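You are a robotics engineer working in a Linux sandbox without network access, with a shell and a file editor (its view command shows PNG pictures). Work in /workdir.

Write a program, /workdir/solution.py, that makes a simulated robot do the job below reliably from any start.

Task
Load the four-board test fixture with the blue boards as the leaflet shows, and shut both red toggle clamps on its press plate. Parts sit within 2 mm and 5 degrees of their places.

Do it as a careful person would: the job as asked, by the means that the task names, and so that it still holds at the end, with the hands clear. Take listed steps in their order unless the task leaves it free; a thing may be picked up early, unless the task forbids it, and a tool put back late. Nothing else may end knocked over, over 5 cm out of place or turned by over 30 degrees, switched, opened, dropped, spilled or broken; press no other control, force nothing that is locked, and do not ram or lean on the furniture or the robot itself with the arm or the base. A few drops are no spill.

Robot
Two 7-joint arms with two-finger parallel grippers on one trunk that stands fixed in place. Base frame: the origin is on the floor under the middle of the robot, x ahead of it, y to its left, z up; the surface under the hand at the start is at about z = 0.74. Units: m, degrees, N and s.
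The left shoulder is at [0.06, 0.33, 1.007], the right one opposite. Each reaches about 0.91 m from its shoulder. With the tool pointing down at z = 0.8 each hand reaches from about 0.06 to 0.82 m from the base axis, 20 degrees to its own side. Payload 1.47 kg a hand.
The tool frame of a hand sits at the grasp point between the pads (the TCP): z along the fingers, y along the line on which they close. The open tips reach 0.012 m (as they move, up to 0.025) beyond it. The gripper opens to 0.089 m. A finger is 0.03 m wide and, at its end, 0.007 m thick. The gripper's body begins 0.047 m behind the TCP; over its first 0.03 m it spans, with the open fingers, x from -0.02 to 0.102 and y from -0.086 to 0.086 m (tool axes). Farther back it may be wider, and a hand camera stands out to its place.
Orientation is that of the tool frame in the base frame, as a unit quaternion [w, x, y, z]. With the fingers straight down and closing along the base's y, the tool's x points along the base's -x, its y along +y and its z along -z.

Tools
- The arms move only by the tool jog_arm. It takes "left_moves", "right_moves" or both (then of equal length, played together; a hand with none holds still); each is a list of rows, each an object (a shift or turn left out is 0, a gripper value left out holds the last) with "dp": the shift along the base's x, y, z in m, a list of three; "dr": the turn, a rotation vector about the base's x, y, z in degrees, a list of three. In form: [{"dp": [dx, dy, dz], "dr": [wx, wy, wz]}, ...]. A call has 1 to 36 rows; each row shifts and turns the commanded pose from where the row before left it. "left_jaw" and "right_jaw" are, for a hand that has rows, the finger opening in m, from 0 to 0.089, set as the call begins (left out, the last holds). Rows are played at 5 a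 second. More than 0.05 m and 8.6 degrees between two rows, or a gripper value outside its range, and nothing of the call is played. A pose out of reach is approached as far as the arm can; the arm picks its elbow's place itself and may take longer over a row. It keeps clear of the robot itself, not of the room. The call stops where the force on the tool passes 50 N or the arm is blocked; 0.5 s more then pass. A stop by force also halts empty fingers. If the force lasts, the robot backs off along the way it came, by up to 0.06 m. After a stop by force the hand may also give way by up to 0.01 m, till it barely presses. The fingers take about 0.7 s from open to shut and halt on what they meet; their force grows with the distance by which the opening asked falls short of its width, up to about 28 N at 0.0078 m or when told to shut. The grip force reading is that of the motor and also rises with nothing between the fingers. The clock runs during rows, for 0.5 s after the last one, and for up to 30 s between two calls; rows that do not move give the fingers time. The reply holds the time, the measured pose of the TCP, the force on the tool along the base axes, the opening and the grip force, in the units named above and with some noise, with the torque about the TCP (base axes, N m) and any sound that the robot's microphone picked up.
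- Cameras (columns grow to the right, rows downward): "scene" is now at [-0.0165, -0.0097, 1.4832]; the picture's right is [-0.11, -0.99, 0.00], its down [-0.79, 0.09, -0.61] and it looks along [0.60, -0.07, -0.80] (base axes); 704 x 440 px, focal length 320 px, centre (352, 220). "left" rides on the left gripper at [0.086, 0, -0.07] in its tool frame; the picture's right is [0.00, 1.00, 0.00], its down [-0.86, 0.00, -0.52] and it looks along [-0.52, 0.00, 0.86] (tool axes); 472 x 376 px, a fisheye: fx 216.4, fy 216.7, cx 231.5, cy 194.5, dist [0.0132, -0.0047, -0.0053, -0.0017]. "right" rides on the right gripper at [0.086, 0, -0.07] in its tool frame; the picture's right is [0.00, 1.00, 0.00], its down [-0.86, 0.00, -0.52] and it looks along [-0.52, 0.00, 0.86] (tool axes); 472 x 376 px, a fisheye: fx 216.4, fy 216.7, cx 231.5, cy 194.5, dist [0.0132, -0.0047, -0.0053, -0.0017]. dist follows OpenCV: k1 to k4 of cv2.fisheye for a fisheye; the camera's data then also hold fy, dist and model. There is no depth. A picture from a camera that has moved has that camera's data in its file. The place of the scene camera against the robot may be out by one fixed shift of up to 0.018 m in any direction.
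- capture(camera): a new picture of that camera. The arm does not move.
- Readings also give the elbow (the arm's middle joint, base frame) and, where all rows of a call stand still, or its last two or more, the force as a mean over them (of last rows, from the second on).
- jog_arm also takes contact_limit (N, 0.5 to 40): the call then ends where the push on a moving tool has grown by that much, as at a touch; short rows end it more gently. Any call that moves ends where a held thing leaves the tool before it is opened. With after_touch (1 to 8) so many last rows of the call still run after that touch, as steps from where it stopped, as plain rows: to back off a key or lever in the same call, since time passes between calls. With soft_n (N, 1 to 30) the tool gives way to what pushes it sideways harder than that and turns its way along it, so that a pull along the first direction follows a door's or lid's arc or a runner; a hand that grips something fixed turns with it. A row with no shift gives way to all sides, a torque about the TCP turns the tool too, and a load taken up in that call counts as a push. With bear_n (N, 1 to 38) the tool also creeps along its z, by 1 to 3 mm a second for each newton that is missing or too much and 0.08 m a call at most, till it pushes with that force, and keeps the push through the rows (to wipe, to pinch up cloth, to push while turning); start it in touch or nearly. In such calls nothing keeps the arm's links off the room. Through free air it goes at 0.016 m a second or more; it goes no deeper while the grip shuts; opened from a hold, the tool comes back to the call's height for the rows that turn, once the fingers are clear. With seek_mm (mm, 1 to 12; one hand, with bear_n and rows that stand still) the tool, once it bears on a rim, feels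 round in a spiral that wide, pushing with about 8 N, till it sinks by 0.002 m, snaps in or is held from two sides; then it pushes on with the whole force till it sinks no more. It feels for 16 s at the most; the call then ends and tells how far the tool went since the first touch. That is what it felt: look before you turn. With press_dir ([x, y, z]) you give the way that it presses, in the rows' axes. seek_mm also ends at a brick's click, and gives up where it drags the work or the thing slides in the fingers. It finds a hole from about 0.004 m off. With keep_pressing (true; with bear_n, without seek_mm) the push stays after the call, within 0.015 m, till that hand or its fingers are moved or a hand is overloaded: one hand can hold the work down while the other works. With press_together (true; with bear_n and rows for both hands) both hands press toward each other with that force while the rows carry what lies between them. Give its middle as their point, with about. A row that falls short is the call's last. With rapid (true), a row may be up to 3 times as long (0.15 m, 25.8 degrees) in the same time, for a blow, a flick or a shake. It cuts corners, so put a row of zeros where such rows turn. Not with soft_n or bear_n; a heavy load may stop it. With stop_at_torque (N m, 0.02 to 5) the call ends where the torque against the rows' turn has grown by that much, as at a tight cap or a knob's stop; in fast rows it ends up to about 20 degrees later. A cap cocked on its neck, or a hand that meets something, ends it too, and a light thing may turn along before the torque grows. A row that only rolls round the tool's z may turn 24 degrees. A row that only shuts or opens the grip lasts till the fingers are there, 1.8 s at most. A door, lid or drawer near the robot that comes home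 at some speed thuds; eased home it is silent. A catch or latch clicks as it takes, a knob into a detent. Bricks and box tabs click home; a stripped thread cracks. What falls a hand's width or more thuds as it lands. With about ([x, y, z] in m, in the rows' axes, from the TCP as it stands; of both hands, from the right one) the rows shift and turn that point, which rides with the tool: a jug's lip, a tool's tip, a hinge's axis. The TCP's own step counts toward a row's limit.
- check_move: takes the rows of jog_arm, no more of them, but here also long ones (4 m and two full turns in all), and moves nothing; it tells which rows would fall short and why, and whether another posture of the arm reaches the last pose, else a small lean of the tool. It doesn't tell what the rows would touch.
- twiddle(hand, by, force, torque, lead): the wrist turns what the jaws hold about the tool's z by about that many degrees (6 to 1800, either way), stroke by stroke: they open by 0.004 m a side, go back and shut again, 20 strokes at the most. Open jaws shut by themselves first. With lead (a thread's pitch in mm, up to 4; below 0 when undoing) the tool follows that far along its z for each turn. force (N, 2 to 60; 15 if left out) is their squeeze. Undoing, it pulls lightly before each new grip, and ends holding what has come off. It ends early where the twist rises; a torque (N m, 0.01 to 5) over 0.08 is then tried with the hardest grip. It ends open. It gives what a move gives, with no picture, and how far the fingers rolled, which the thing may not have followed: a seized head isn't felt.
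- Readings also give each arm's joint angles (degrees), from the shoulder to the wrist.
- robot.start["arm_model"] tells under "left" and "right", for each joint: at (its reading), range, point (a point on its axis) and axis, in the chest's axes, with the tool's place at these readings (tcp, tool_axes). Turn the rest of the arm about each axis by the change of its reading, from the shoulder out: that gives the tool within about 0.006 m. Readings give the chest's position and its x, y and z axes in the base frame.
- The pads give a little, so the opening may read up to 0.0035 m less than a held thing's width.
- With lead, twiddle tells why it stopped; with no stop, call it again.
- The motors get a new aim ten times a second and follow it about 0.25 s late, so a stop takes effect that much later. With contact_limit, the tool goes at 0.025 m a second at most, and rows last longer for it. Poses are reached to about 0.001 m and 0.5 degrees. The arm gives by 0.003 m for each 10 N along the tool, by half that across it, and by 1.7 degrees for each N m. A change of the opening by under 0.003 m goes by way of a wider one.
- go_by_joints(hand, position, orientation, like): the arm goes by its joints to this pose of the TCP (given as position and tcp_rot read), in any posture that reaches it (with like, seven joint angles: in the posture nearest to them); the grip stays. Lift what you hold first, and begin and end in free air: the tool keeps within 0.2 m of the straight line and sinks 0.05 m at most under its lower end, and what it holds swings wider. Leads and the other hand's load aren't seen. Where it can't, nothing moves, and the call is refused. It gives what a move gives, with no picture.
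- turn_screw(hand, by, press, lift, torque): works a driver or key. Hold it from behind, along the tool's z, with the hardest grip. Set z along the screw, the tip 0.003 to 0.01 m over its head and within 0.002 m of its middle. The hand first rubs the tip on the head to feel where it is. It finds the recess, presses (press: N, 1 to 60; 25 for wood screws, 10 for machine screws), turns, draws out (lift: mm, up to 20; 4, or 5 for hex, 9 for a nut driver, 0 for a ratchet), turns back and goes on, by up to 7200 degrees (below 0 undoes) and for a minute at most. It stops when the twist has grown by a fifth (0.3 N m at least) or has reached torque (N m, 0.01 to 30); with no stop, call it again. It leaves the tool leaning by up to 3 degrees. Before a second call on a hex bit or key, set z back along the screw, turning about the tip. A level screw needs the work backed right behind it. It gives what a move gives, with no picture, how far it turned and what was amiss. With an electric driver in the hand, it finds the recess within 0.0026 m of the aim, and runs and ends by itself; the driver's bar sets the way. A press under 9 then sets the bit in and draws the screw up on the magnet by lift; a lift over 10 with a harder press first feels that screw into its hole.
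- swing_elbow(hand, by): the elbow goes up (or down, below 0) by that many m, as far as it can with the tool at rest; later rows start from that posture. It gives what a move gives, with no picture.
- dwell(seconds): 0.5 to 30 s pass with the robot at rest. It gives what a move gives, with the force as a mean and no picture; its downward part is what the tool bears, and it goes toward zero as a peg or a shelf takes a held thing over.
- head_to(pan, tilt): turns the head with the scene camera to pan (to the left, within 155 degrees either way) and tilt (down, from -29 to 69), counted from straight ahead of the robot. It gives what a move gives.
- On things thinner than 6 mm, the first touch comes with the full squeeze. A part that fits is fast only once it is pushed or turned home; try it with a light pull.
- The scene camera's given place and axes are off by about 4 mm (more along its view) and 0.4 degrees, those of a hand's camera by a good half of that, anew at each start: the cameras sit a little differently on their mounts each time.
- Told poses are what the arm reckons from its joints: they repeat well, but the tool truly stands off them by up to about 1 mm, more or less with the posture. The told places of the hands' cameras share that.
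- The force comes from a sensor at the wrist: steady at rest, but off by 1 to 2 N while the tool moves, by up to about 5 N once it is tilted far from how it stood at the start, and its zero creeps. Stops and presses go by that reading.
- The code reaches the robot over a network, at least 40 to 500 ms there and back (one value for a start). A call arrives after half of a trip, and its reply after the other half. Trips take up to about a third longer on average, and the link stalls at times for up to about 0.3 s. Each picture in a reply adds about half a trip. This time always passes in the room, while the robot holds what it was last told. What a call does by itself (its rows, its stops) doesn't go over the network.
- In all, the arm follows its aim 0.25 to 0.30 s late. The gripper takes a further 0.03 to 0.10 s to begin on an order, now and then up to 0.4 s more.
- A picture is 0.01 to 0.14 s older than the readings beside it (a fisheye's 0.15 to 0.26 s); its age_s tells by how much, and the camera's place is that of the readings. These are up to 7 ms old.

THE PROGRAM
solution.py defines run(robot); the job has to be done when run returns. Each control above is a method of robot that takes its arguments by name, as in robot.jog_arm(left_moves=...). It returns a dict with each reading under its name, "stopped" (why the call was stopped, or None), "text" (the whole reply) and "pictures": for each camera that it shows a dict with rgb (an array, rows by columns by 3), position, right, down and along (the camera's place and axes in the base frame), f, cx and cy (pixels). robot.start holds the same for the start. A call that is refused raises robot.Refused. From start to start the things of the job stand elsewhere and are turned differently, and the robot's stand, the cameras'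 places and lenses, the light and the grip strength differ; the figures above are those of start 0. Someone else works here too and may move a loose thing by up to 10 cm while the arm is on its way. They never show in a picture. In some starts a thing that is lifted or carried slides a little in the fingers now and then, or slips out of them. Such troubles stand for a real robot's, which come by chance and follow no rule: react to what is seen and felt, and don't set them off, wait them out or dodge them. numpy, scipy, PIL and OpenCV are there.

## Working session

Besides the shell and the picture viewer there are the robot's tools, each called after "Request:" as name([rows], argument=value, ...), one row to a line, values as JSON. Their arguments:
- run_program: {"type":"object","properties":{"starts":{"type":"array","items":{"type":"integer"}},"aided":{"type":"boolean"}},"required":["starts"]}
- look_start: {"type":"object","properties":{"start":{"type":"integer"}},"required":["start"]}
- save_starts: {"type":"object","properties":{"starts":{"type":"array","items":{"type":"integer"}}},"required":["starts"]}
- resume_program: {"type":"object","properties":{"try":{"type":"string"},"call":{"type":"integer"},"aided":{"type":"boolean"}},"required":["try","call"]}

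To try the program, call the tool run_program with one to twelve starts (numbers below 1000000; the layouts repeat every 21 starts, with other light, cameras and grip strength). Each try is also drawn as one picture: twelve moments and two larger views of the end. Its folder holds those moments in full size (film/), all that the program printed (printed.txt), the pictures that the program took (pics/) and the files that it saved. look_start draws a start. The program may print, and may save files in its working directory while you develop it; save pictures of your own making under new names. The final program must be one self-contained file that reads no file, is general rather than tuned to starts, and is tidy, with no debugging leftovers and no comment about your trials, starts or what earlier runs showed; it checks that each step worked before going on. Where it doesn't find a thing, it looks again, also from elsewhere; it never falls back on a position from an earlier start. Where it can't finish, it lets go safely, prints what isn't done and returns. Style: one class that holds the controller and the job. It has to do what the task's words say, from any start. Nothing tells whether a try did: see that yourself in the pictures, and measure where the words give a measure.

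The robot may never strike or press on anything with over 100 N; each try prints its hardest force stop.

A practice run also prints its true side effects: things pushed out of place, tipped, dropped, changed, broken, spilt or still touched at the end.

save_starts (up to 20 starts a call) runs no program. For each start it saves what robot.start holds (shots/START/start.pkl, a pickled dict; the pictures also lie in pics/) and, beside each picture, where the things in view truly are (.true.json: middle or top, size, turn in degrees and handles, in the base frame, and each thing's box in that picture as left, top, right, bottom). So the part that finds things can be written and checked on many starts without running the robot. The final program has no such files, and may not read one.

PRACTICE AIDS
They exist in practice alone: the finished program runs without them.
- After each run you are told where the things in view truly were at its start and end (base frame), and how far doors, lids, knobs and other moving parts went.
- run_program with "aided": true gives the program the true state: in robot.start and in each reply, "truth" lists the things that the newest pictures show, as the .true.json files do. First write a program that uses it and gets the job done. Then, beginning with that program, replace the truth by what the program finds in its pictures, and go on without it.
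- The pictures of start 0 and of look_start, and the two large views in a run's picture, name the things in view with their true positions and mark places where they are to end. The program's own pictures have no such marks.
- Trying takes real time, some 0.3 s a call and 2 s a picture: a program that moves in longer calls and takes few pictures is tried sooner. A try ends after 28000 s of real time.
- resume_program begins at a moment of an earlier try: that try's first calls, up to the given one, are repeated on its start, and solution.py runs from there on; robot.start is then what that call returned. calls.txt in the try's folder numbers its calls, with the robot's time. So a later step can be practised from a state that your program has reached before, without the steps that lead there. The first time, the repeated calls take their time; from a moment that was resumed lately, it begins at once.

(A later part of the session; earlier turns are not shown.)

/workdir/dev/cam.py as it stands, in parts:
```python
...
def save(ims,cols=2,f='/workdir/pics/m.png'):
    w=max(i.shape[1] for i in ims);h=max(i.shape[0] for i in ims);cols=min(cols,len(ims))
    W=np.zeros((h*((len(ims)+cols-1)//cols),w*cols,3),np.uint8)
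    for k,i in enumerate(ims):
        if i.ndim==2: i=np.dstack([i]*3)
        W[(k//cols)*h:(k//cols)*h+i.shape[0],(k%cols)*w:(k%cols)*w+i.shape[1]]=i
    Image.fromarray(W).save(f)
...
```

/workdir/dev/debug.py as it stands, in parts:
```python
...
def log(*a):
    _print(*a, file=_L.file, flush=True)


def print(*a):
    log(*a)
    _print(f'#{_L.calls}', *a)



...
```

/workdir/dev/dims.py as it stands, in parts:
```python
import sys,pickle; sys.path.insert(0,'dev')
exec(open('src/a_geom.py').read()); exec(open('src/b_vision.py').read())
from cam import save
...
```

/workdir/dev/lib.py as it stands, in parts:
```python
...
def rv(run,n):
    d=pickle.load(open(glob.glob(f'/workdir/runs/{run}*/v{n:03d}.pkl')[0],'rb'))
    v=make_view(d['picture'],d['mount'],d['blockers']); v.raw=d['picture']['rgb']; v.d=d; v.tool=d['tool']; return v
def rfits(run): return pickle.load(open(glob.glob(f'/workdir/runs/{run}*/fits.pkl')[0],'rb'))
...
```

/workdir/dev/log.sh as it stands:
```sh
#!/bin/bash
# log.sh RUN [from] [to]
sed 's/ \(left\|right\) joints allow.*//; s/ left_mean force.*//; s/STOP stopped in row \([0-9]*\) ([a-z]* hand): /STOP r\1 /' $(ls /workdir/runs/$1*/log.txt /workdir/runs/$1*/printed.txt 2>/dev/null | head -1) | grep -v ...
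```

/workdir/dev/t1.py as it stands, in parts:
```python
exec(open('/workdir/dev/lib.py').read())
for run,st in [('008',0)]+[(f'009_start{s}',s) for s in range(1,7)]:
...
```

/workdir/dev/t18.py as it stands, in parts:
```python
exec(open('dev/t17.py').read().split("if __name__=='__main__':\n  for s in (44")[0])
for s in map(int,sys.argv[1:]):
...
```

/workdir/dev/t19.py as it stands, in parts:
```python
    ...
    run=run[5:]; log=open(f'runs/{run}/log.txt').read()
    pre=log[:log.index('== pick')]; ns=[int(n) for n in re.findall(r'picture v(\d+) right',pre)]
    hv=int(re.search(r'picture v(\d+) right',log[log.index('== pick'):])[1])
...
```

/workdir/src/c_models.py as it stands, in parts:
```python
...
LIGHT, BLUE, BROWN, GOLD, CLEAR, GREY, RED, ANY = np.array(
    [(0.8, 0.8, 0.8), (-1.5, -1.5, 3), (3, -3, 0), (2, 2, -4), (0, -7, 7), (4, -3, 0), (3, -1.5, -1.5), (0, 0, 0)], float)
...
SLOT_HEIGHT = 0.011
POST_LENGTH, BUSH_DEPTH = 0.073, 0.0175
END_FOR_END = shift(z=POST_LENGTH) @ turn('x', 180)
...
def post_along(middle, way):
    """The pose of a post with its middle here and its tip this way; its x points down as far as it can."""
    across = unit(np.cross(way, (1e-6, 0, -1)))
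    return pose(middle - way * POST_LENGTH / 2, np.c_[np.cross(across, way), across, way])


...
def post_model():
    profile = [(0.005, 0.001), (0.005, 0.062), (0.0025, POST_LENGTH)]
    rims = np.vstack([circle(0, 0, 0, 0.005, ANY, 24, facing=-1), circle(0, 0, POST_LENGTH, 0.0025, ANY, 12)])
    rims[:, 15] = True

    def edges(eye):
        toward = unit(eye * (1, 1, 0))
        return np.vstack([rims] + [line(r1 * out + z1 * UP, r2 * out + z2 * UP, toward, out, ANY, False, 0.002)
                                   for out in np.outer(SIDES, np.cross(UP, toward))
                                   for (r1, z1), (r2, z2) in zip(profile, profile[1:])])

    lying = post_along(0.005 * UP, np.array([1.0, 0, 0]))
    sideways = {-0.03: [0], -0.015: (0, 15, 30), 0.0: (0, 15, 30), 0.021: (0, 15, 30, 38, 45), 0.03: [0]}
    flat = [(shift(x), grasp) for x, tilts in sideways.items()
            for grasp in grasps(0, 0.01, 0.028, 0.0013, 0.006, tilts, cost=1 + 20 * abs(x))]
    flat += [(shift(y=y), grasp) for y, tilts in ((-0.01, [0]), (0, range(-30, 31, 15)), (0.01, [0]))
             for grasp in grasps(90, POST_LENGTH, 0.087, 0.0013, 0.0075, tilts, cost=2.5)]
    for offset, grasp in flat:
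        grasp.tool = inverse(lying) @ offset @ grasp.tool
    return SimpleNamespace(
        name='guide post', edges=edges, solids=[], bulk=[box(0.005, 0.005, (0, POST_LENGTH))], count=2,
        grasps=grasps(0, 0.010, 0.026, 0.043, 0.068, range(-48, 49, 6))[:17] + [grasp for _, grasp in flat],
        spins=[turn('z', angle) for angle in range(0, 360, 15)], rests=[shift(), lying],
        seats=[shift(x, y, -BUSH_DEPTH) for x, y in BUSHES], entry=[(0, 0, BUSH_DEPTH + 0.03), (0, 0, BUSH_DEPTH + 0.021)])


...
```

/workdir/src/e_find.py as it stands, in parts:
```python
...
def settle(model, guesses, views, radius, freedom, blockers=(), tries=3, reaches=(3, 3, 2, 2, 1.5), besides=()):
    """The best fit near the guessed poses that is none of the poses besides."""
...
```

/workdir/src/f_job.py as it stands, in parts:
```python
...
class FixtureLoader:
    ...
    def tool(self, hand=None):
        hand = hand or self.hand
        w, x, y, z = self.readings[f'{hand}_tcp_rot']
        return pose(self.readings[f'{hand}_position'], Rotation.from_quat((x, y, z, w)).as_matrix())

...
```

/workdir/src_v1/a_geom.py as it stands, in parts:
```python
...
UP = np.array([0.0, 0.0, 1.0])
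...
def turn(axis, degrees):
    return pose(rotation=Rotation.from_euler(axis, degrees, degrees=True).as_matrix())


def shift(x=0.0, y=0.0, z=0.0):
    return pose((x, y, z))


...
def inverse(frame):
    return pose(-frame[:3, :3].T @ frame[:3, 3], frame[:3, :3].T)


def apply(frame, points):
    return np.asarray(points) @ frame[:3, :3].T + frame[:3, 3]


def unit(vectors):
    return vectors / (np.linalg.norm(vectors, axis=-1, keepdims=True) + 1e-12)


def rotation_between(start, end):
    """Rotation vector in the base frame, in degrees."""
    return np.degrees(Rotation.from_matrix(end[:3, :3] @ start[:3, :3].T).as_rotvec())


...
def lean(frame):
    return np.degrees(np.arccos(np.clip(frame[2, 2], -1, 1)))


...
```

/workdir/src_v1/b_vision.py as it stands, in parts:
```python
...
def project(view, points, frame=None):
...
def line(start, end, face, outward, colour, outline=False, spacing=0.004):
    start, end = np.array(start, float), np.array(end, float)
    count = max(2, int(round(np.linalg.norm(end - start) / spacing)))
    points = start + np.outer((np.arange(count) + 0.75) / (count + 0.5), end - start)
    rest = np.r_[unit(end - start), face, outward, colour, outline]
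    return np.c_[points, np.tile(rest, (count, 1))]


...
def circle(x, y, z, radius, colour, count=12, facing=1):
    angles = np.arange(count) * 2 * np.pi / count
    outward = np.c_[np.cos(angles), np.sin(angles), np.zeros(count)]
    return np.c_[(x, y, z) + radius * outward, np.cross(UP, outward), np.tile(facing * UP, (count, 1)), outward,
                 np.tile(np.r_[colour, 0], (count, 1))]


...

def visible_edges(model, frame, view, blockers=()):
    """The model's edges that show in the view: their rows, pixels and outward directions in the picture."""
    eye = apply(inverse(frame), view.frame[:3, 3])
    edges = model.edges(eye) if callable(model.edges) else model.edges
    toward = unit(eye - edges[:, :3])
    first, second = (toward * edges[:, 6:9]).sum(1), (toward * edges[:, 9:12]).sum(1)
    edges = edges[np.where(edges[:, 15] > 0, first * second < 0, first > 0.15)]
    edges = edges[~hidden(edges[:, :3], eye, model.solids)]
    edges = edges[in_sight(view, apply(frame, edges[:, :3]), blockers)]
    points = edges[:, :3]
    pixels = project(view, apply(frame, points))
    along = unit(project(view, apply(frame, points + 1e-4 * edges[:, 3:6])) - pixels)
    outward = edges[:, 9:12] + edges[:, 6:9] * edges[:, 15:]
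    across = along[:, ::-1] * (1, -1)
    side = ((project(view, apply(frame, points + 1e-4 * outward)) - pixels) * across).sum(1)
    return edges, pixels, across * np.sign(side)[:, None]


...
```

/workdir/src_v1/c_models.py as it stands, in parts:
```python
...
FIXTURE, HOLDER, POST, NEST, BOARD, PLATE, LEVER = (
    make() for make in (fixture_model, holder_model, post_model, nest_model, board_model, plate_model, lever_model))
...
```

```bash
cd /workdir; W=150 dev/log.sh 018_start57 26 140 | grep -vE "picture|fit fixture|jaw': 0.089|held_by" | cut -c1-135 | head -130; grep "    plan" runs/018_start57/log.txt | head -8 | cut -c1-150
```

```text
 #26 t75.6 jog r r12 {'contact_limit': 6} -> [ 803.1 -330.8 816.5] w25.6 F[-0.4, 0.4, 0.2]
 #27 t77.1 jog r r2 {'right_jaw': 0} -> [ 803.3 -331.1 816.6] w10.0 F[0.1, 0.0, 0.1]
 #28 t80.0 jog r r11 {'contact_limit': 20} -> [ 803.4 -330.8 861.4] w10.0 F[-0.2, 0.4, -0.5]
== place guide post (call 28)
 #29 t82.9 jog r r36 {} -> [ 790. -330.5 916.8] w0.0 F[-0.2, 0.2, 0.3] STOP r10 the held thing left the tool; the commanded pose is now
Trouble: the guide post slipped out of the fingers.
== search_post (call 29)
 fit guide post v[11, 12, 13, 14, 15, 16] q0.13 n38 [ 808.8 -326.5 744.5] yaw 89.75 lean 0.05 moved [-0.5 -0.2 -0. ] [ 0. -0. -0.]
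 fit guide post v[11, 12, 13, 14, 15, 16] q0.24 n78 [741.5 105. 764.5] yaw -90.32 lean 0.00 moved [-0.1 -0.1 0. ] [ 0. -0. -0.]
 fit guide post v[11, 12, 13, 14, 15, 16] q0.21 n78 [ 741. -107.3 764.5] yaw -90.32 lean 0.01 moved [0.2 0.5 0. ] [-0. -0. 0.]
== examine_post (call 42)
 fit guide post v[17, 18, 19] q0.60 n113 [ 589.5 -314.7 741.7] yaw -80.72 lean 87.80 moved [ 3.3 -9.3 -7.6] [ 1.4 -2.2 0. ]
== inspect (call 50)
== install guide post (call 50)
== pick guide post (call 50)
 #51 t165.9 jog r r14 {'right_jaw': 0.026} -> [ 803.2 -281.3 862.2] w25.6 F[0.1, 0.2, 0.2]
 #52 t169.1 jog r r12 {'contact_limit': 6} -> [ 803.8 -280.6 816.7] w25.6 F[-0.2, 0.2, 0.2]
 #53 t170.4 jog r r2 {'right_jaw': 0} -> [ 803.8 -280.7 816.8] w10.0 F[-0.1, 0.0, 0.2]
 #54 t173.4 jog r r11 {'contact_limit': 20} -> [ 803.7 -280.6 861.9] w10.0 F[0.0, 0.1, -0.3]
== place guide post (call 54)
 #55 t181.5 jog r r36 {} -> [753.1 29.4 888.1] w10.0 F[0.1, 0.0, -0.4]
 #56 t184.4 jog r r11 {} -> [741.7 97.8 884. ] w10.0 F[-0.1, 0.1, -0.4]
 #58 t186.5 jog r r5 {'contact_limit': 8} -> [740.8 98.1 875.6] w10.0 F[0.0, 0.0, -0.2]
 #60 t188.0 jog r r2 {'contact_limit': 8} -> [740.9 98. 875.8] w10.0 F[0.0, 0.0, -0.4]
 #61 t191.8 jog r r34 {'contact_limit': 8} -> [741.2 98.6 866.9] w10.0 F[0.4, 0.0, 0.9] STOP r16 the force on the tool changed by as mu
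 #63 t193.3 jog r r2 {} -> [741.1 98. 869.7] w10.0 F[-0.2, 0.3, -0.6]
 #64 t195.2 jog r r6 {'contact_limit': 4} -> [744.8 97.4 869.8] w10.0 F[-0.2, 0.0, -0.4]
 #65 t196.6 jog r r3 {} -> [741.3 98.6 869.5] w10.0 F[-0.2, 0.1, -0.4]
 #66 t197.7 jog r r2 {} -> [739.5 98.2 875.1] w10.0 F[0.0, 0.2, -0.6]
 #68 t199.2 jog r r2 {'contact_limit': 8} -> [739.4 98.2 875.1] w10.0 F[0.0, 0.2, -0.4]
 #69 t203.0 jog r r34 {'contact_limit': 8} -> [740.3 99.1 866.6] w10.0 F[0.2, 0.3, 0.8] STOP r16 the force on the tool changed by as mu
 #71 t204.4 jog r r2 {} -> [739.5 98. 868.6] w10.0 F[-0.2, 0.1, -0.5]
 #72 t206.2 jog r r5 {'contact_limit': 4} -> [743.7 97.1 869.2] w10.0 F[-0.2, 0.2, -0.5]
 #73 t207.6 jog r r3 {} -> [740. 97.9 869.4] w10.0 F[0.0, 0.1, -0.4]
 #74 t208.7 jog r r2 {} -> [739.8 98.2 875.2] w10.0 F[-0.2, 0.2, -0.7]
 #76 t210.2 jog r r2 {'contact_limit': 8} -> [739. 97.1 874.8] w10.0 F[-0.2, 0.1, -0.5]
 #77 t213.9 jog r r34 {'contact_limit': 8} -> [739.9 97.2 866.7] w10.0 F[0.0, 0.7, 1.0] STOP r15 the force on the tool changed by as mu
 #79 t215.4 jog r r2 {} -> [739. 96.8 869.2] w10.0 F[-0.2, 0.0, -0.5]
 #80 t217.1 jog r r5 {'contact_limit': 4} -> [743. 95.5 869.5] w10.0 F[-0.3, 0.1, -0.6]
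 #81 t218.5 jog r r3 {} -> [739.2 96. 869.7] w10.0 F[-0.2, 0.1, -0.5]
 #82 t219.6 jog r r2 {} -> [739.1 96.3 875.1] w10.0 F[0.0, -0.1, -0.1]
 #84 t221.1 jog r r2 {'contact_limit': 8} -> [739.9 98.7 874.3] w10.0 F[-0.3, 0.1, -0.5]
 #85 t224.8 jog r r34 {'contact_limit': 8} -> [739.7 99.2 866.5] w10.0 F[-0.5, 0.5, 0.8] STOP r15 the force on the tool changed by as m
 #87 t226.3 jog r r2 {} -> [739.9 99.1 869.6] w10.0 F[-0.1, 0.1, -0.4]
 #88 t228.0 jog r r5 {'contact_limit': 4} -> [743.8 97.9 868.5] w10.0 F[-0.2, 0.2, -0.5]
 #89 t229.3 jog r r3 {} -> [739.8 98.9 869. ] w10.0 F[-0.2, 0.1, -0.4]
 #90 t230.5 jog r r2 {} -> [740.6 100.1 874.6] w10.0 F[-0.2, 0.1, -0.4]
 #92 t231.9 jog r r2 {'contact_limit': 8} -> [741.5 97.9 874.7] w10.0 F[-0.1, 0.2, -0.4]
 #93 t235.8 jog r r34 {'contact_limit': 8} -> [742.5 99.1 866.5] w10.0 F[0.0, 0.3, 0.6] STOP r16 the force on the tool changed by as mu
 #95 t237.3 jog r r2 {} -> [741.1 98. 869.2] w10.0 F[-0.1, 0.2, -0.6]
 #96 t239.2 jog r r6 {'contact_limit': 4} -> [745.2 97. 869.5] w10.0 F[-0.1, 0.1, -0.4]
 #97 t240.6 jog r r3 {} -> [741.6 98.2 869.3] w10.0 F[-0.4, 0.1, -0.5]
 #98 t241.7 jog r r2 {} -> [740.2 97.3 875.3] w10.0 F[-0.2, 0.2, -0.6]
 #100 t243.2 jog r r2 {'contact_limit': 8} -> [738.2 98.3 874.8] w10.0 F[-0.3, 0.1, -0.7]
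 #101 t247.0 jog r r34 {'contact_limit': 8} -> [738.8 99. 866.5] w10.0 F[0.2, 0.5, 0.7] STOP r16 the force on the tool changed by as mu
 #103 t248.5 jog r r2 {} -> [737.6 97.8 869.6] w10.0 F[-0.1, 0.3, -0.5]
 #104 t250.4 jog r r6 {'contact_limit': 4} -> [741.6 97.6 869.5] w10.0 F[-0.2, 0.1, -0.4]
 #105 t251.8 jog r r3 {} -> [737.7 97.9 869.2] w10.0 F[-0.2, 0.3, -0.6]
 #106 t252.9 jog r r2 {} -> [737.6 98.3 874.9] w10.0 F[-0.1, 0.2, -0.4]
 #108 t254.4 jog r r2 {'contact_limit': 8} -> [738.4 95.3 874.8] w10.0 F[-0.1, 0.3, -0.5]
 #109 t258.2 jog r r34 {'contact_limit': 8} -> [739.3 95.8 866.3] w10.0 F[-0.1, 0.3, 0.8] STOP r16 the force on the tool changed by as 
 #111 t259.6 jog r r2 {} -> [738.6 95.8 869.3] w10.0 F[-0.1, 0.3, -0.5]
 #112 t261.4 jog r r5 {'contact_limit': 4} -> [742.4 94.5 868.7] w10.0 F[-0.2, 0.4, -0.4]
 #113 t262.8 jog r r3 {} -> [738.5 94.7 869.8] w10.0 F[-0.1, 0.4, -0.6]
 #114 t263.9 jog r r2 {} -> [738.7 95.8 874.9] w10.0 F[-0.1, 0.2, -0.6]
 #116 t265.6 jog r r3 {'contact_limit': 8} -> [739.9 100.2 874.5] w10.0 F[-0.2, 0.2, -0.5]
 #117 t269.7 jog r r34 {'contact_limit': 8} -> [739.9 101.6 865.8] w10.0 F[0.0, 1.0, 0.7] STOP r17 the force on the tool changed by as 
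 #119 t271.1 jog r r2 {} -> [739.7 101. 867.9] w10.0 F[-0.1, 0.5, -0.8]
 #120 t272.9 jog r r5 {'contact_limit': 4} -> [744. 99.8 868.4] w10.0 F[-0.3, 0.3, -0.8]
 #121 t274.2 jog r r3 {} -> [740.1 100.8 868.1] w10.0 F[-0.1, 0.5, -0.7]
 #122 t275.4 jog r r2 {} -> [740.3 100.5 874.7] w10.0 F[-0.3, 0.4, -0.4]
 #123 t276.5 jog r r2 {} -> [740.2 97.3 883.6] w10.0 F[-0.1, 0.3, -0.9]
Trouble: the guide post does not go home.
== put_down (call 123)
== lay (call 123)
 #124 t285.1 jog r r36 {} -> [447.7 148.1 917.2] w10.0 F[0.0, 0.3, -0.9]
 #125 t288.6 jog r r14 {} -> [448.2 173.5 836.8] w10.0 F[-0.1, 0.3, -0.5]
 #126 t289.9 swi r r0 {'hand': 'right', 'by': 0.15} -> [448.2 173.7 836.9] w10.0 F[-0.2, 0.3, -0.7] right hand out of reach, approached
 #128 t292.6 jog r r10 {'contact_limit': 5} -> [447.8 174. 823.8] w10.0 F[0.1, 0.2, 0.1] STOP r8 the force on the tool changed by as mu
== release (call 128)
 #129 t294.2 jog r r2 {'right_jaw': 0.026} -> [447.7 173.2 823.6] w26.0 F[-0.2, 0.4, -0.3]
 #130 t295.9 jog r r5 {} -> [448.3 173.4 869.1] w26.0 F[-0.1, 0.4, -0.3]
== inspect (call 130)
== install guide post (call 130)
== pick guide post (call 130)
 #132 t306.0 jog l r16 {'left_jaw': 0.026} -> [450.9 178.9 866.2] w25.6 F[0.7, -0.5, 0.1]
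 #133 t309.1 jog l r12 {'contact_limit': 6} -> [448.5 179.4 820.8] w25.6 F[0.5, -0.8, -0.2]
 #134 t310.7 jog l r2 {'left_jaw': 0} -> [448.5 179.5 820.9] w0.0 F[0.5, -0.7, -0.3]
 #135 t312.0 jog l r2 {'left_jaw': 0.026} -> [448.6 179.4 820.9] w26.0 F[0.6, -0.7, -0.1]
 #136 t313.6 jog l r4 {} -> [448.9 179.4 865.5] w26.0 F[0.7, -0.6, -0.5]
Trouble: the fingers missed the guide post.
== search_post (call 136)
    plan guide post at [ 808.3 -326.2  744.6] yaw 89.75 lean 0.04: right cost 1.55 lean 36/36 w 0.01 goal 0 0.7s
    plan guide post at [ 808.5 -276.4  744.6] yaw 89.75 lean 0.05: right cost 1.56 lean 36/36 w 0.01 goal 0 0.6s
    plan guide post at [ 808.5 -276.4  744.6] yaw 89.75 lean 0.05: right cost 1.64 lean 36/36 w 0.01 goal 0 0.4s
    plan guide post at [ 589.5 -314.7  745. ] yaw 8.55 lean 90.00: None 0.1s
    plan guide post at [449.2 179.8 751.5] yaw -105.19 lean 0.33: left cost 1.10 lean 6/6 w 0.01 goal 0 1.3s
    plan guide post at [ 589.5 -314.7  745. ] yaw 8.55 lean 90.00: None 0.1s
    plan guide post at [ 589.9 -313.6  745. ] yaw 126.08 lean 90.00: None 0.1s
    plan guide post at [533.6 354.2 744.5] yaw -80.00 lean 72.72: left cost 3.64 lean 28/45 w 0.01 goal 0 0.8s
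```

```bash
cd /workdir; grep -E "^  #(57|59|62) picture" runs/018_start57/log.txt; grep -E "picture" runs/018_start101/log.txt | sed -n 11,20p;  cat > dev/t21.py <<'E'
exec(open('/workdir/dev/lib.py').read())
ims=[]
for r,n in (('018_start57',21),('018_start57',22),('017_start57',30),('017_start57',57),('018_start101',13),('018_start101',17),('018_start49',12),('018_start49',16)):
    v=rv(r,n)
    im=cv2.resize(np.asarray(v.raw),None,fx=4,fy=4,interpolation=cv2.INTER_CUBIC)
    if v.d['held']:
        fr=v.tool@v.d['held'][1]
        for z,rad in ((0,.005),(.073,.0025)):
            for p in project(v,apply(fr,circle(0,0,z,rad,ANY,12)[:,:3])): cv2.circle(im,tuple(int((a+.5)*4) for a in p),1,(0,255,0) if z==0 else (255,0,0),-1)
        cv2.putText(im,f'{r} {n} t{180-lean(v.tool):.0f}',(740,630),0,.6,(255,0,0),2)
    ims.append(im[600:1340,730:1130])
save(ims,4)
E
python dev/t21.py
```

```text
  #57 picture v20 right
  #59 picture v21 right
  #62 picture v22 right
  #32 picture v11 right
  #34 picture v12 right
  #37 picture v13 right
  #42 picture v14 right
  #45 picture v15 right
  #48 picture v16 right
  #54 picture v17 right
  #56 picture v18 right
  #59 picture v19 right
  #64 picture v20 right
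```

View /workdir/pics/m.png

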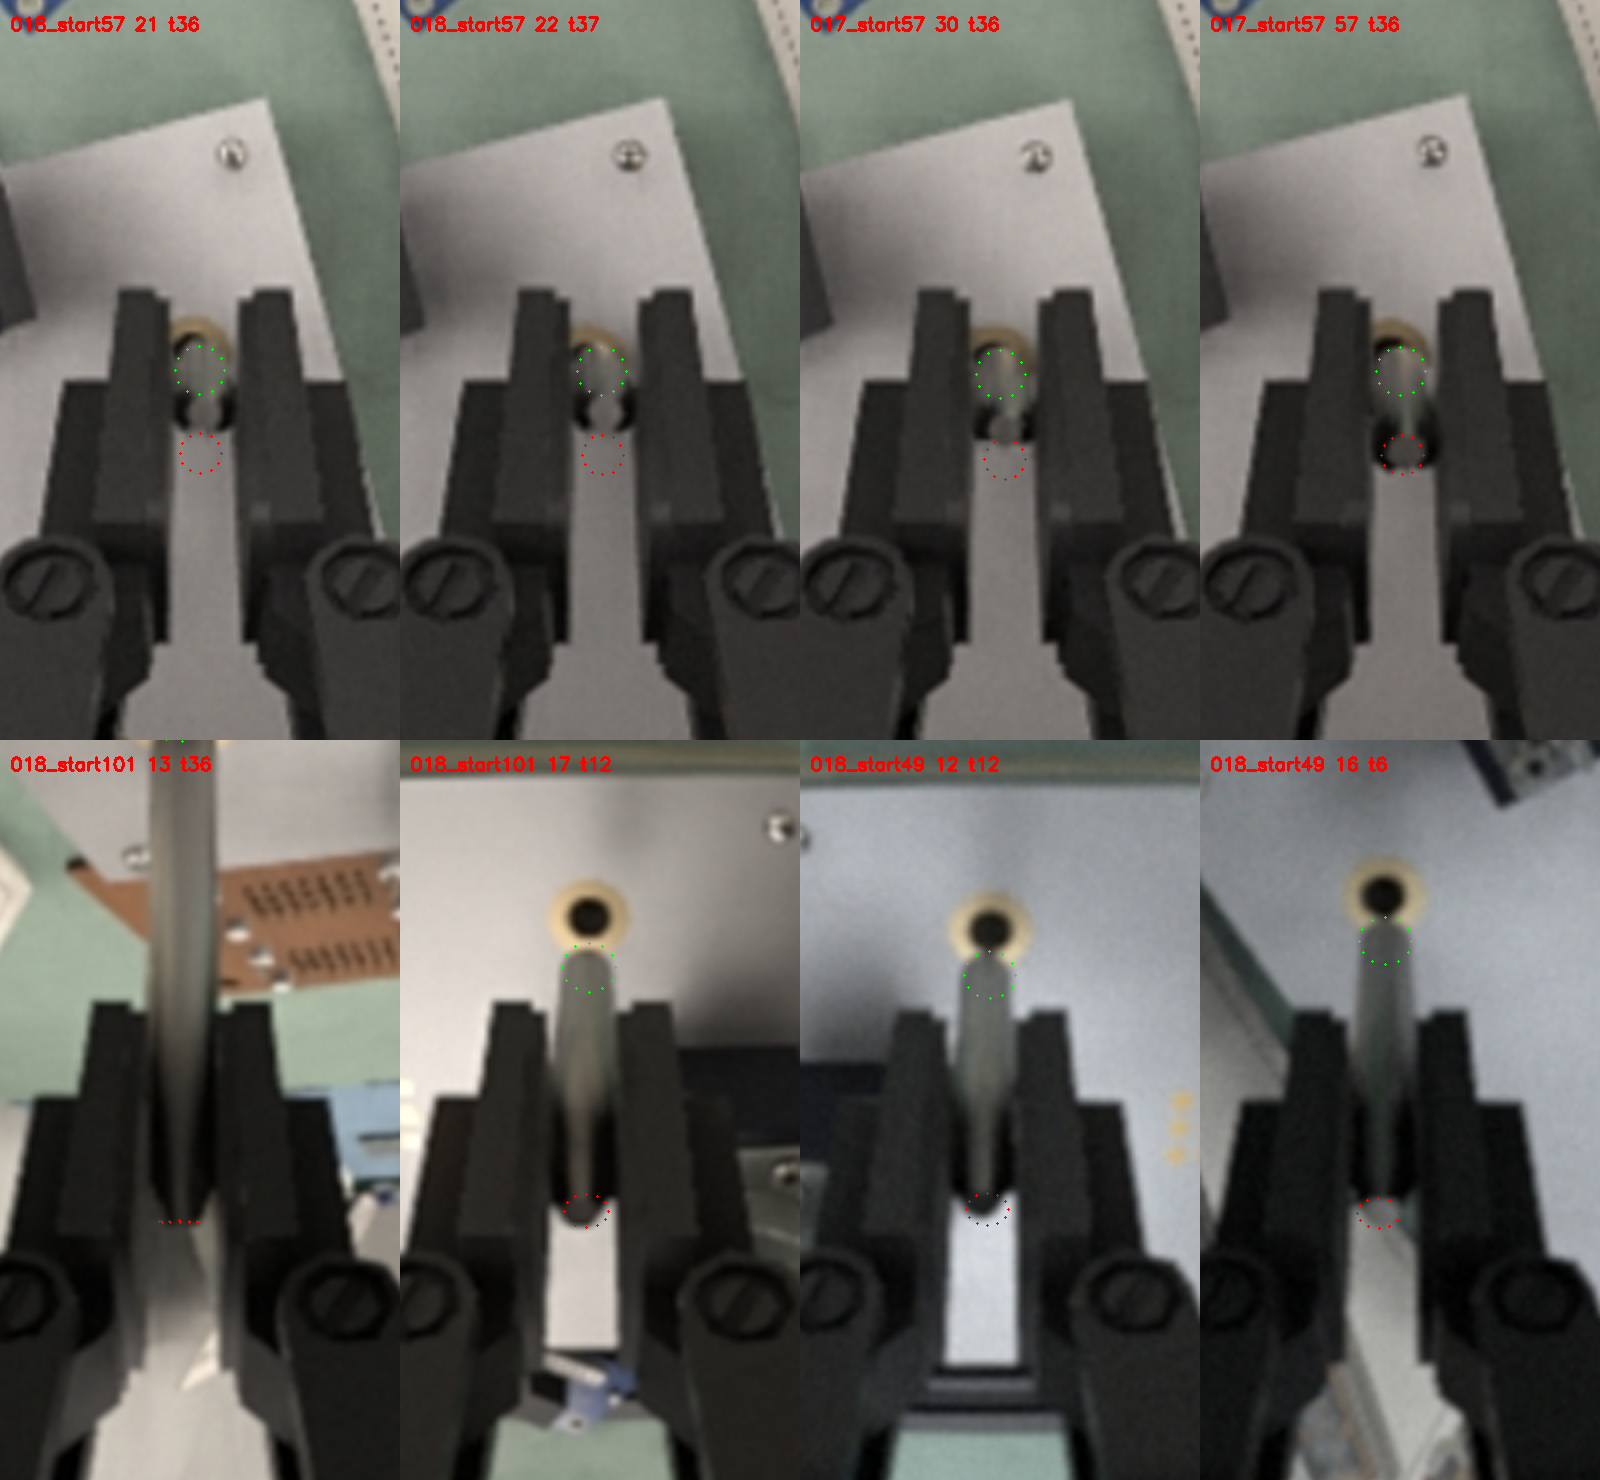

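```bash
cd /workdir; cat > dev/t22.py <<'E'
exec(open('/workdir/dev/lib.py').read())
ims=[]
for r,n in (('018_start101',11),('018_start101',12),('018_start104',12),('018_start19',12),('018_start102',12),('018_start107',12),('016_start86',13),('016_start80',11)):
    v=rv(r,n)
    im=cv2.resize(np.asarray(v.raw),None,fx=4,fy=4,interpolation=cv2.INTER_CUBIC)
    im=(255*(im/255.)**.6).astype(np.uint8)
    if v.d['held']:
        fr=v.tool@v.d['held'][1]
        for z,rad in ((0,.005),(.073,.0025),(.062,.005)):
            for p in project(v,apply(fr,circle(0,0,z,rad,ANY,12)[:,:3])): cv2.circle(im,tuple(int((a+.5)*4) for a in p),1,(0,255,0) if z==0 else (255,0,0),-1)
        cv2.putText(im,f'{r[4:]} {n} t{180-lean(v.tool):.0f}',(830,430),0,.5,(255,0,0),2)
    ims.append(im[400:1200,820:1040])
save(ims,8)
E
python dev/t22.py; sed -n 1,75p dev/cam.py | grep -n "def save" -A12
```

```text
39:def save(ims,cols=2,f='/workdir/pics/m.png'):
40-    w=max(i.shape[1] for i in ims);h=max(i.shape[0] for i in ims);cols=min(cols,len(ims))
41-    W=np.zeros((h*((len(ims)+cols-1)//cols),w*cols,3),np.uint8)
42-    for k,i in enumerate(ims):
43-        if i.ndim==2: i=np.dstack([i]*3)
44-        W[(k//cols)*h:(k//cols)*h+i.shape[0],(k%cols)*w:(k%cols)*w+i.shape[1]]=i
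45-    Image.fromarray(W).save(f)
46-def grid(im,res,step=0.01,col=(255,255,0)):
47-    im=im.copy();h,w=im.shape[:2]
48-    for i in range(-30,31):
49-        x=int(round((w-1)/2+i*step/res));y=int(round((h-1)/2-i*step/res))
50-        for j in range(-30,31):
51-            yy=int(round((h-1)/2-j*step/res))
```

View /workdir/pics/m.png

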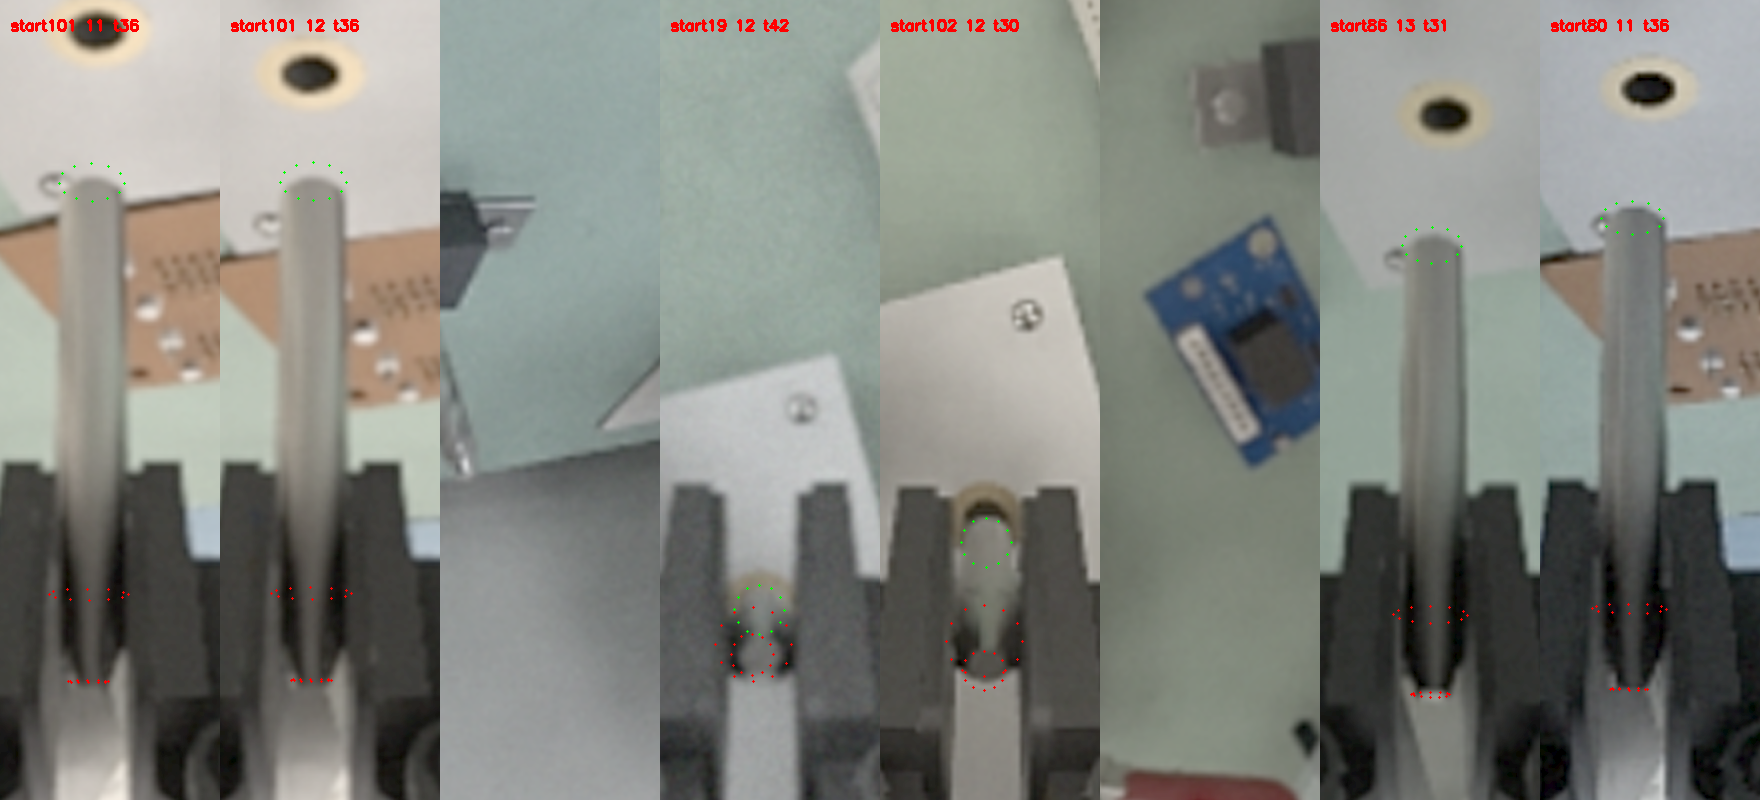

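```bash
cd /workdir; cat > dev/t23.py <<'E'
exec(open('/workdir/dev/lib.py').read())
ims=[]
def strip(v,fr):
    eye=apply(inverse(fr),v.frame[:3,3]); side=unit(np.cross(UP,eye))
    z,s=np.meshgrid(np.arange(0.082,-0.008,-0.0001),np.arange(-0.009,0.009,0.0001),indexing='ij')
    P=z[...,None]*UP+s[...,None]*side
    px=project(v,apply(fr,P)).astype(np.float32)
    im=cv2.remap(np.asarray(v.raw),px,None,cv2.INTER_CUBIC); im=(255*(im/255.)**.7).astype(np.uint8)
    for zz in (0,.01,.02,.03,.04,.05,.055,.06,.065,.07,.073):
        r=int((0.082-zz)/1e-4); im[r,:12]=(255,0,0); im[r,[40,140]]=(255,0,0); im[r,[65,115]]=(0,0,255)
    return im
for r in ('017_start44','017_start52','017_start46','017_start55'):
    k=0
    for name,ns,fr,q,bl in rfits(r):
        if name=='guide post' and len(ns)==3 and q>0.6 and ns[0]>12:
            for n in ns:
                v=rv(r,n); eye=apply(inverse(fr),v.frame[:3,3])-0.0365*UP
                if abs(unit(eye)[2])<0.35 and k<3: ims.append(strip(v,fr)); k+=1
for r,n in (('018_start101',11),('016_start86',13),('016_start80',11)):
    v=rv(r,n); ims.append(strip(v,v.tool@v.d['held'][1]))
save(ims[-10:],10)
E
python dev/t23.py
```

```text
(no output)
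```

View /workdir/pics/m.png

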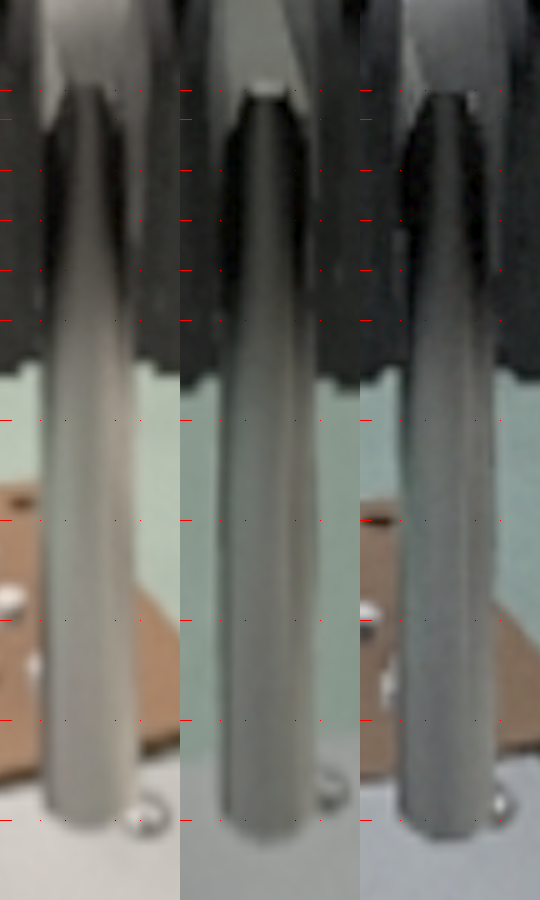

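```bash
cd /workdir; python - <<'E'
s=open('dev/t23.py').read()
s=s.replace("<0.35 and k<3","<0.62 and k<3").replace("q>0.6","q>0.5").replace("'017_start55')","'017_start55','018_start42','018_start57')").replace("save(ims[-10:],10)","save(ims[:-3][-10:],10)")
open('dev/t23.py','w').write(s)
E
python dev/t23.py
```

```text
(no output)
```

View /workdir/pics/m.png

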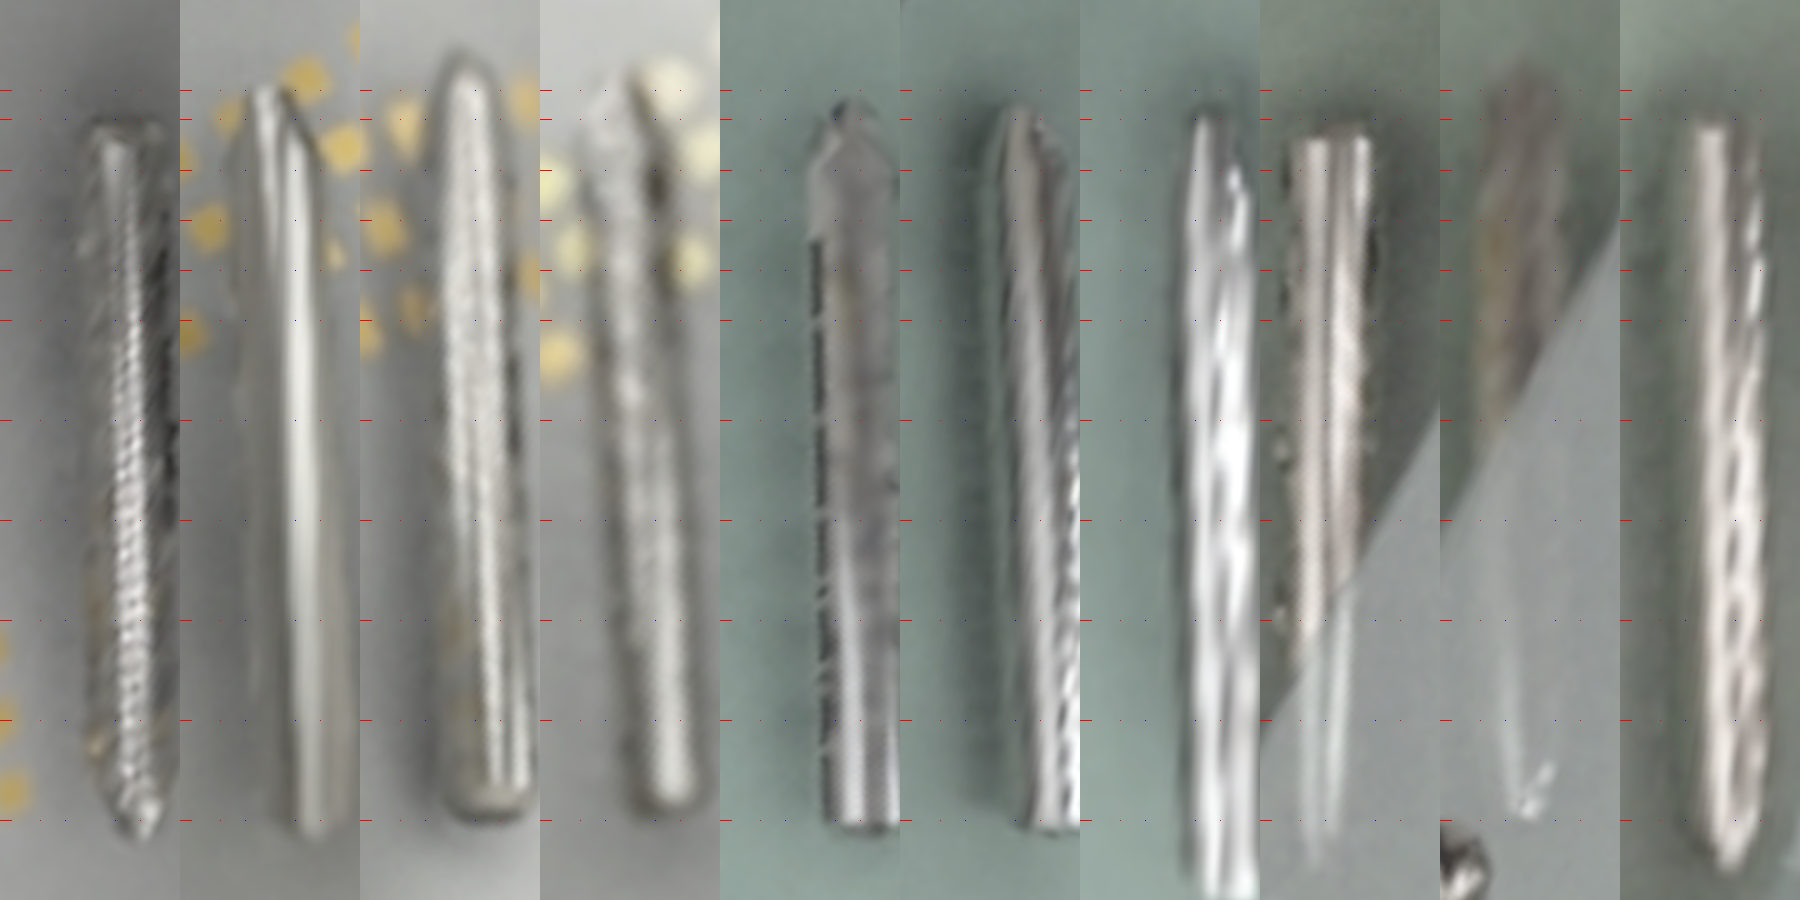

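```bash
cd /workdir; cp -r src src_v2; python - <<'E'
p='src/b_vision.py'; s=open(p).read()
s=s.replace('''def visible_edges(''','''def turned(profile, colour, facets=24):
    """The edges of a body turned about z, from its radii and heights; each counts where it bounds the body."""
    corners = np.array([(radius, 0, height) for radius, height in profile])
    faces = unit(np.cross((0, 1, 0), np.diff(corners, axis=0)))
    half = turn('z', 180 / facets)[:3, :3]
    edges = [line(a, b, half @ face, face @ half, colour, True, 0.002)
             for a, b, face in zip(corners[1:-2], corners[2:-1], faces[1:])]
    edges += [[np.r_[corner, 0, 1, 0, a, b, colour, True]] for corner, a, b in zip(corners[1:-1], faces, faces[1:])]
    edges = np.vstack(edges)
    return np.vstack([np.c_[apply(turn('z', angle), edges[:, :12].reshape(-1, 4, 3)).reshape(-1, 12), edges[:, 12:]]
                      for angle in np.arange(facets) * 360 / facets])


def visible_edges(''')
open(p,'w').write(s)
p='src/c_models.py'; s=open(p).read()
old=s[s.index("    profile = [(0.005, 0.001)"):s.index("    lying = post_along(0.005")]
s=s.replace(old,'''    edges = turned([(0, 0.0004), (0.0048, 0.0004), (0.0048, 0.066), (0.0022, POST_LENGTH), (0, POST_LENGTH)], ANY)
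''')
s=s.replace("POST_LENGTH, BUSH_DEPTH = 0.073, 0.0175","POST_LENGTH, BUSH_DEPTH = 0.0725, 0.0175")
open(p,'w').write(s)
E
cat > dev/t24.py <<'E'
exec(open('/workdir/dev/lib.py').read())
import re
def held_views(runs):
    out=[]
    for d in runs:
        t=open(d+'/log.txt').read()
        for m in re.finditer(r'== place guide post(.*?)(== release|Trouble)',t,re.S):
            ns=[int(n) for n in re.findall(r'picture v(\d+)',m.group(1))]
            out+=[(d.split('/')[-1],ns[:3])] if ns else []
    return out
def guesses(frame):
    return [frame@shift(z=0.055)@turn('y',swing)@shift(z=-0.055-slide) for slide in np.arange(-0.002,0.0201,0.002) for swing in np.arange(-9,9.1,1.5)]
def measure(v,fr):
    return settle(POST,guesses(fr),[v],1e-4,(0.001,0.0004,0.001,0.2,0.7,0.01),(),6,(2,2,1.5))
if __name__=='__main__':
    t0=time.time()
    for r,ns in held_views(sorted(glob.glob('runs/018*'))+['runs/017_start57']):
        o=f'{r} '
        for n in ns:
            v=rv(r,n)
            if not v.d['held']: continue
            fr=v.tool@v.d['held'][1]; f=measure(v,fr); d=inverse(fr)@f.frame
            o+=f'| v{n} t{np.degrees(np.arccos(unit(apply(inverse(fr),v.frame[:3,3])-.04*UP)[2])):.0f} q{f.quality:.2f} n{f.count} {np.round(d[:3,3]*1e3,1)} {rotation_between(np.eye(4),d)[1]:.1f} '
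        print(re.sub(' +',' ',o))
    print(time.time()-t0)
E
python dev/t24.py
```

```text
018_start101 | v11 t71 q0.79 n52 [1.8 0.3 0.9] -1.5 | v12 t71 q0.89 n59 [2.5 0.1 0.8] -3.0 | v13 t71 q0.97 n64 [-3.1 0.2 1. ] 4.6 
018_start101 | v17 t29 q0.55 n32 [ -2.6 -0.2 -20.2] 1.3 | v18 t29 q0.64 n35 [ 1. -0.4 -20.3] -1.6 | v19 t29 q0.83 n34 [-2.5 -0.2 -1.6] 3.2 
018_start102 | v11 t16 q0.73 n27 [-3. 0. -3.7] 3.5 | v12 t16 q0.86 n36 [ 3. 0.2 -19.8] -1.5 | v13 t15 q0.59 n20 [-3.4 0. -0.1] 2.8 
018_start102 | v17 t42 q0.98 n44 [ 0.2 -0.1 -1.1] 0.5 | v18 t42 q0.91 n41 [-0.3 -0.3 -0.2] 0.0 | v19 t42 q0.89 n34 [ 5.7 -0.1 0.5] -5.8 
018_start103 | v11 t3 q1.00 n46 [-0. 0.1 -2.1] 0.3 | v12 t3 q0.94 n61 [ -0.3 -0.4 -20. ] 0.1 | v13 t3 q0.90 n72 [ 8.4 0.4 -13.5] -6.1 
018_start103 | v20 t45 q0.68 n34 [ 0.5 -0.4 0.3] -0.0 | v21 t45 q0.47 n35 [ -6. -0.3 -20. ] 4.3 | v22 t45 q0.85 n35 [ 7. -0.1 2.5] -7.4 
018_start104 | v13 t77 q0.85 n58 [ 0.3 -0.3 -0.3] 0.0 | v14 t77 q0.82 n56 [ 0.4 -0.2 -0.3] 0.0 | v15 t77 q0.66 n45 [ 7.1 -0.3 0.5] -7.5 
018_start104 | v17 t31 q0.47 n29 [ -8.6 0. -18.1] 5.7 | v18 t30 q0.63 n38 [ -4.7 -0.1 -20.3] 2.8 | v19 t31 q0.79 n26 [3. 0. 0.3] -2.8 
018_start105 | v11 t30 q1.00 n33 [ 1. 0.5 -1.5] 0.1 | v12 t30 q0.70 n30 [-7.2 0.4 -1.6] 7.3 | v13 t30 q0.67 n20 [3.4 0.4 0.4] -2.8 
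018_start105 | v15 t41 q0.71 n34 [-3. 0.4 0.1] 3.1 | v16 t41 q0.66 n35 [-6.9 0.3 -0.8] 7.8 | v17 t41 q0.73 n27 [6.3 0.1 0.8] -5.7 
018_start106 | v11 t14 q0.71 n27 [-8.9 0.2 -3.3] 9.0 | v12 t14 q0.66 n25 [-7.9 0.2 -3.4] 7.8 | v13 t14 q0.58 n21 [-3.2 -0.1 -0. ] 2.8 
018_start106 | v15 t46 q0.36 n26 [ -6.8 0.2 -18.9] 6.1 | v16 t46 q0.35 n25 [ -5.4 0.2 -19.5] 4.6 | v17 t46 q0.74 n29 [7.4 0.2 3. ] -7.3 
018_start107 | v13 t15 q0.65 n24 [-6.4 -0.2 -1.8] 5.8 | v14 t15 q0.86 n32 [-3. -0.1 -2. ] 2.8 | v15 t15 q0.84 n32 [-3. -0. -5.7] 3.4 
018_start107 | v21 t30 q0.58 n37 [ -8.4 0.1 -19.7] 6.0 | v22 t30 q0.64 n34 [ -0.2 0.3 -20. ] -0.1 | v23 t30 q0.79 n26 [2.7 0.2 0.1] -2.8 
018_start19 | v11 t6 q0.94 n64 [ 10.8 -0.5 -15.1] -8.4 | v12 t6 q0.94 n73 [10. -0.4 -9.3] -8.6 | v13 t6 q0.88 n42 [ 7.9 -0.2 0.6] -8.4 
018_start19 | v18 t37 q0.93 n39 [ 0.7 -0.1 -3. ] 0.6 | v19 t37 q0.63 n31 [-8.8 -0.1 -1.8] 8.7 | v20 t37 q0.77 n30 [ 4.3 -0. 0.2] -4.5 
018_start31 | v11 t4 q0.91 n43 [ 12.2 -0.1 -19. ] -8.6 | v12 t4 q0.94 n45 [ 0.9 -0.1 -18. ] -1.1 | v13 t4 q0.87 n41 [ -0.2 0.1 -18. ] 0.0 
018_start31 | v18 t46 q0.67 n33 [-1. -0.1 1.7] 1.3 | v19 t46 q0.52 n37 [ -0.4 -0.1 -20.4] -0.2 | v20 t46 q0.72 n31 [7. 0.2 2.5] -7.5 
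018_start42 | v20 t30 q0.69 n34 [ 8. -0.1 -19.4] -6.0 | v21 t30 q0.54 n34 [ -0.2 0.4 -20.2] -0.1 | v22 t29 q0.68 n38 [ 3.2 0.1 -18.2] -3.2 
018_start42 | v46 t85 q0.59 n36 [ 7.6 0.3 -2.7] -7.5 | v47 t85 q0.61 n36 [ 6. 0.5 -2.9] -6.0 | v48 t85 q0.33 n19 [8.7 0.2 0.8] -9.0 
018_start49 | v11 t29 q0.94 n31 [ 0.8 -0.4 -1.7] 0.1 | v12 t29 q0.63 n27 [-7.4 -0.3 -3.2] 7.7 | v13 t29 q0.38 n14 [0.2 0.1 0.1] 0.0 
018_start49 | v15 t34 q0.75 n42 [ 9.4 0. -19.5] -7.5 | v16 t34 q0.66 n41 [ -0.4 0. -20.4] -0.2 | v17 t34 q0.55 n21 [ 4.6 -0. -1.7] -4.4 
018_start57 | v20 t10 q0.73 n30 [ -6.1 -0.1 -17.8] 4.3 | v21 t10 q0.78 n43 [ 10.4 -0.3 -19.3] -7.3 | v22 t10 q0.84 n37 [ 1.9 -0.5 -20. ] -1.4 
017_start57 | v29 t11 q0.68 n21 [ -6.1 0.2 -17.8] 4.4 | v30 t11 q0.79 n23 [ 3.6 -0.1 -20. ] -3.2 | v31 t11 q0.84 n43 [ 6.8 0.7 -17.7] -6.1 
017_start57 | v56 t11 q0.85 n40 [ -6.3 -0. -19.8] 4.4 | v57 t10 q0.82 n23 [-4.9 0.1 -3.8] 4.6 | v58 t10 q0.75 n36 [ -0.5 0.5 -20.1] -0.1 
33.88917565345764
```

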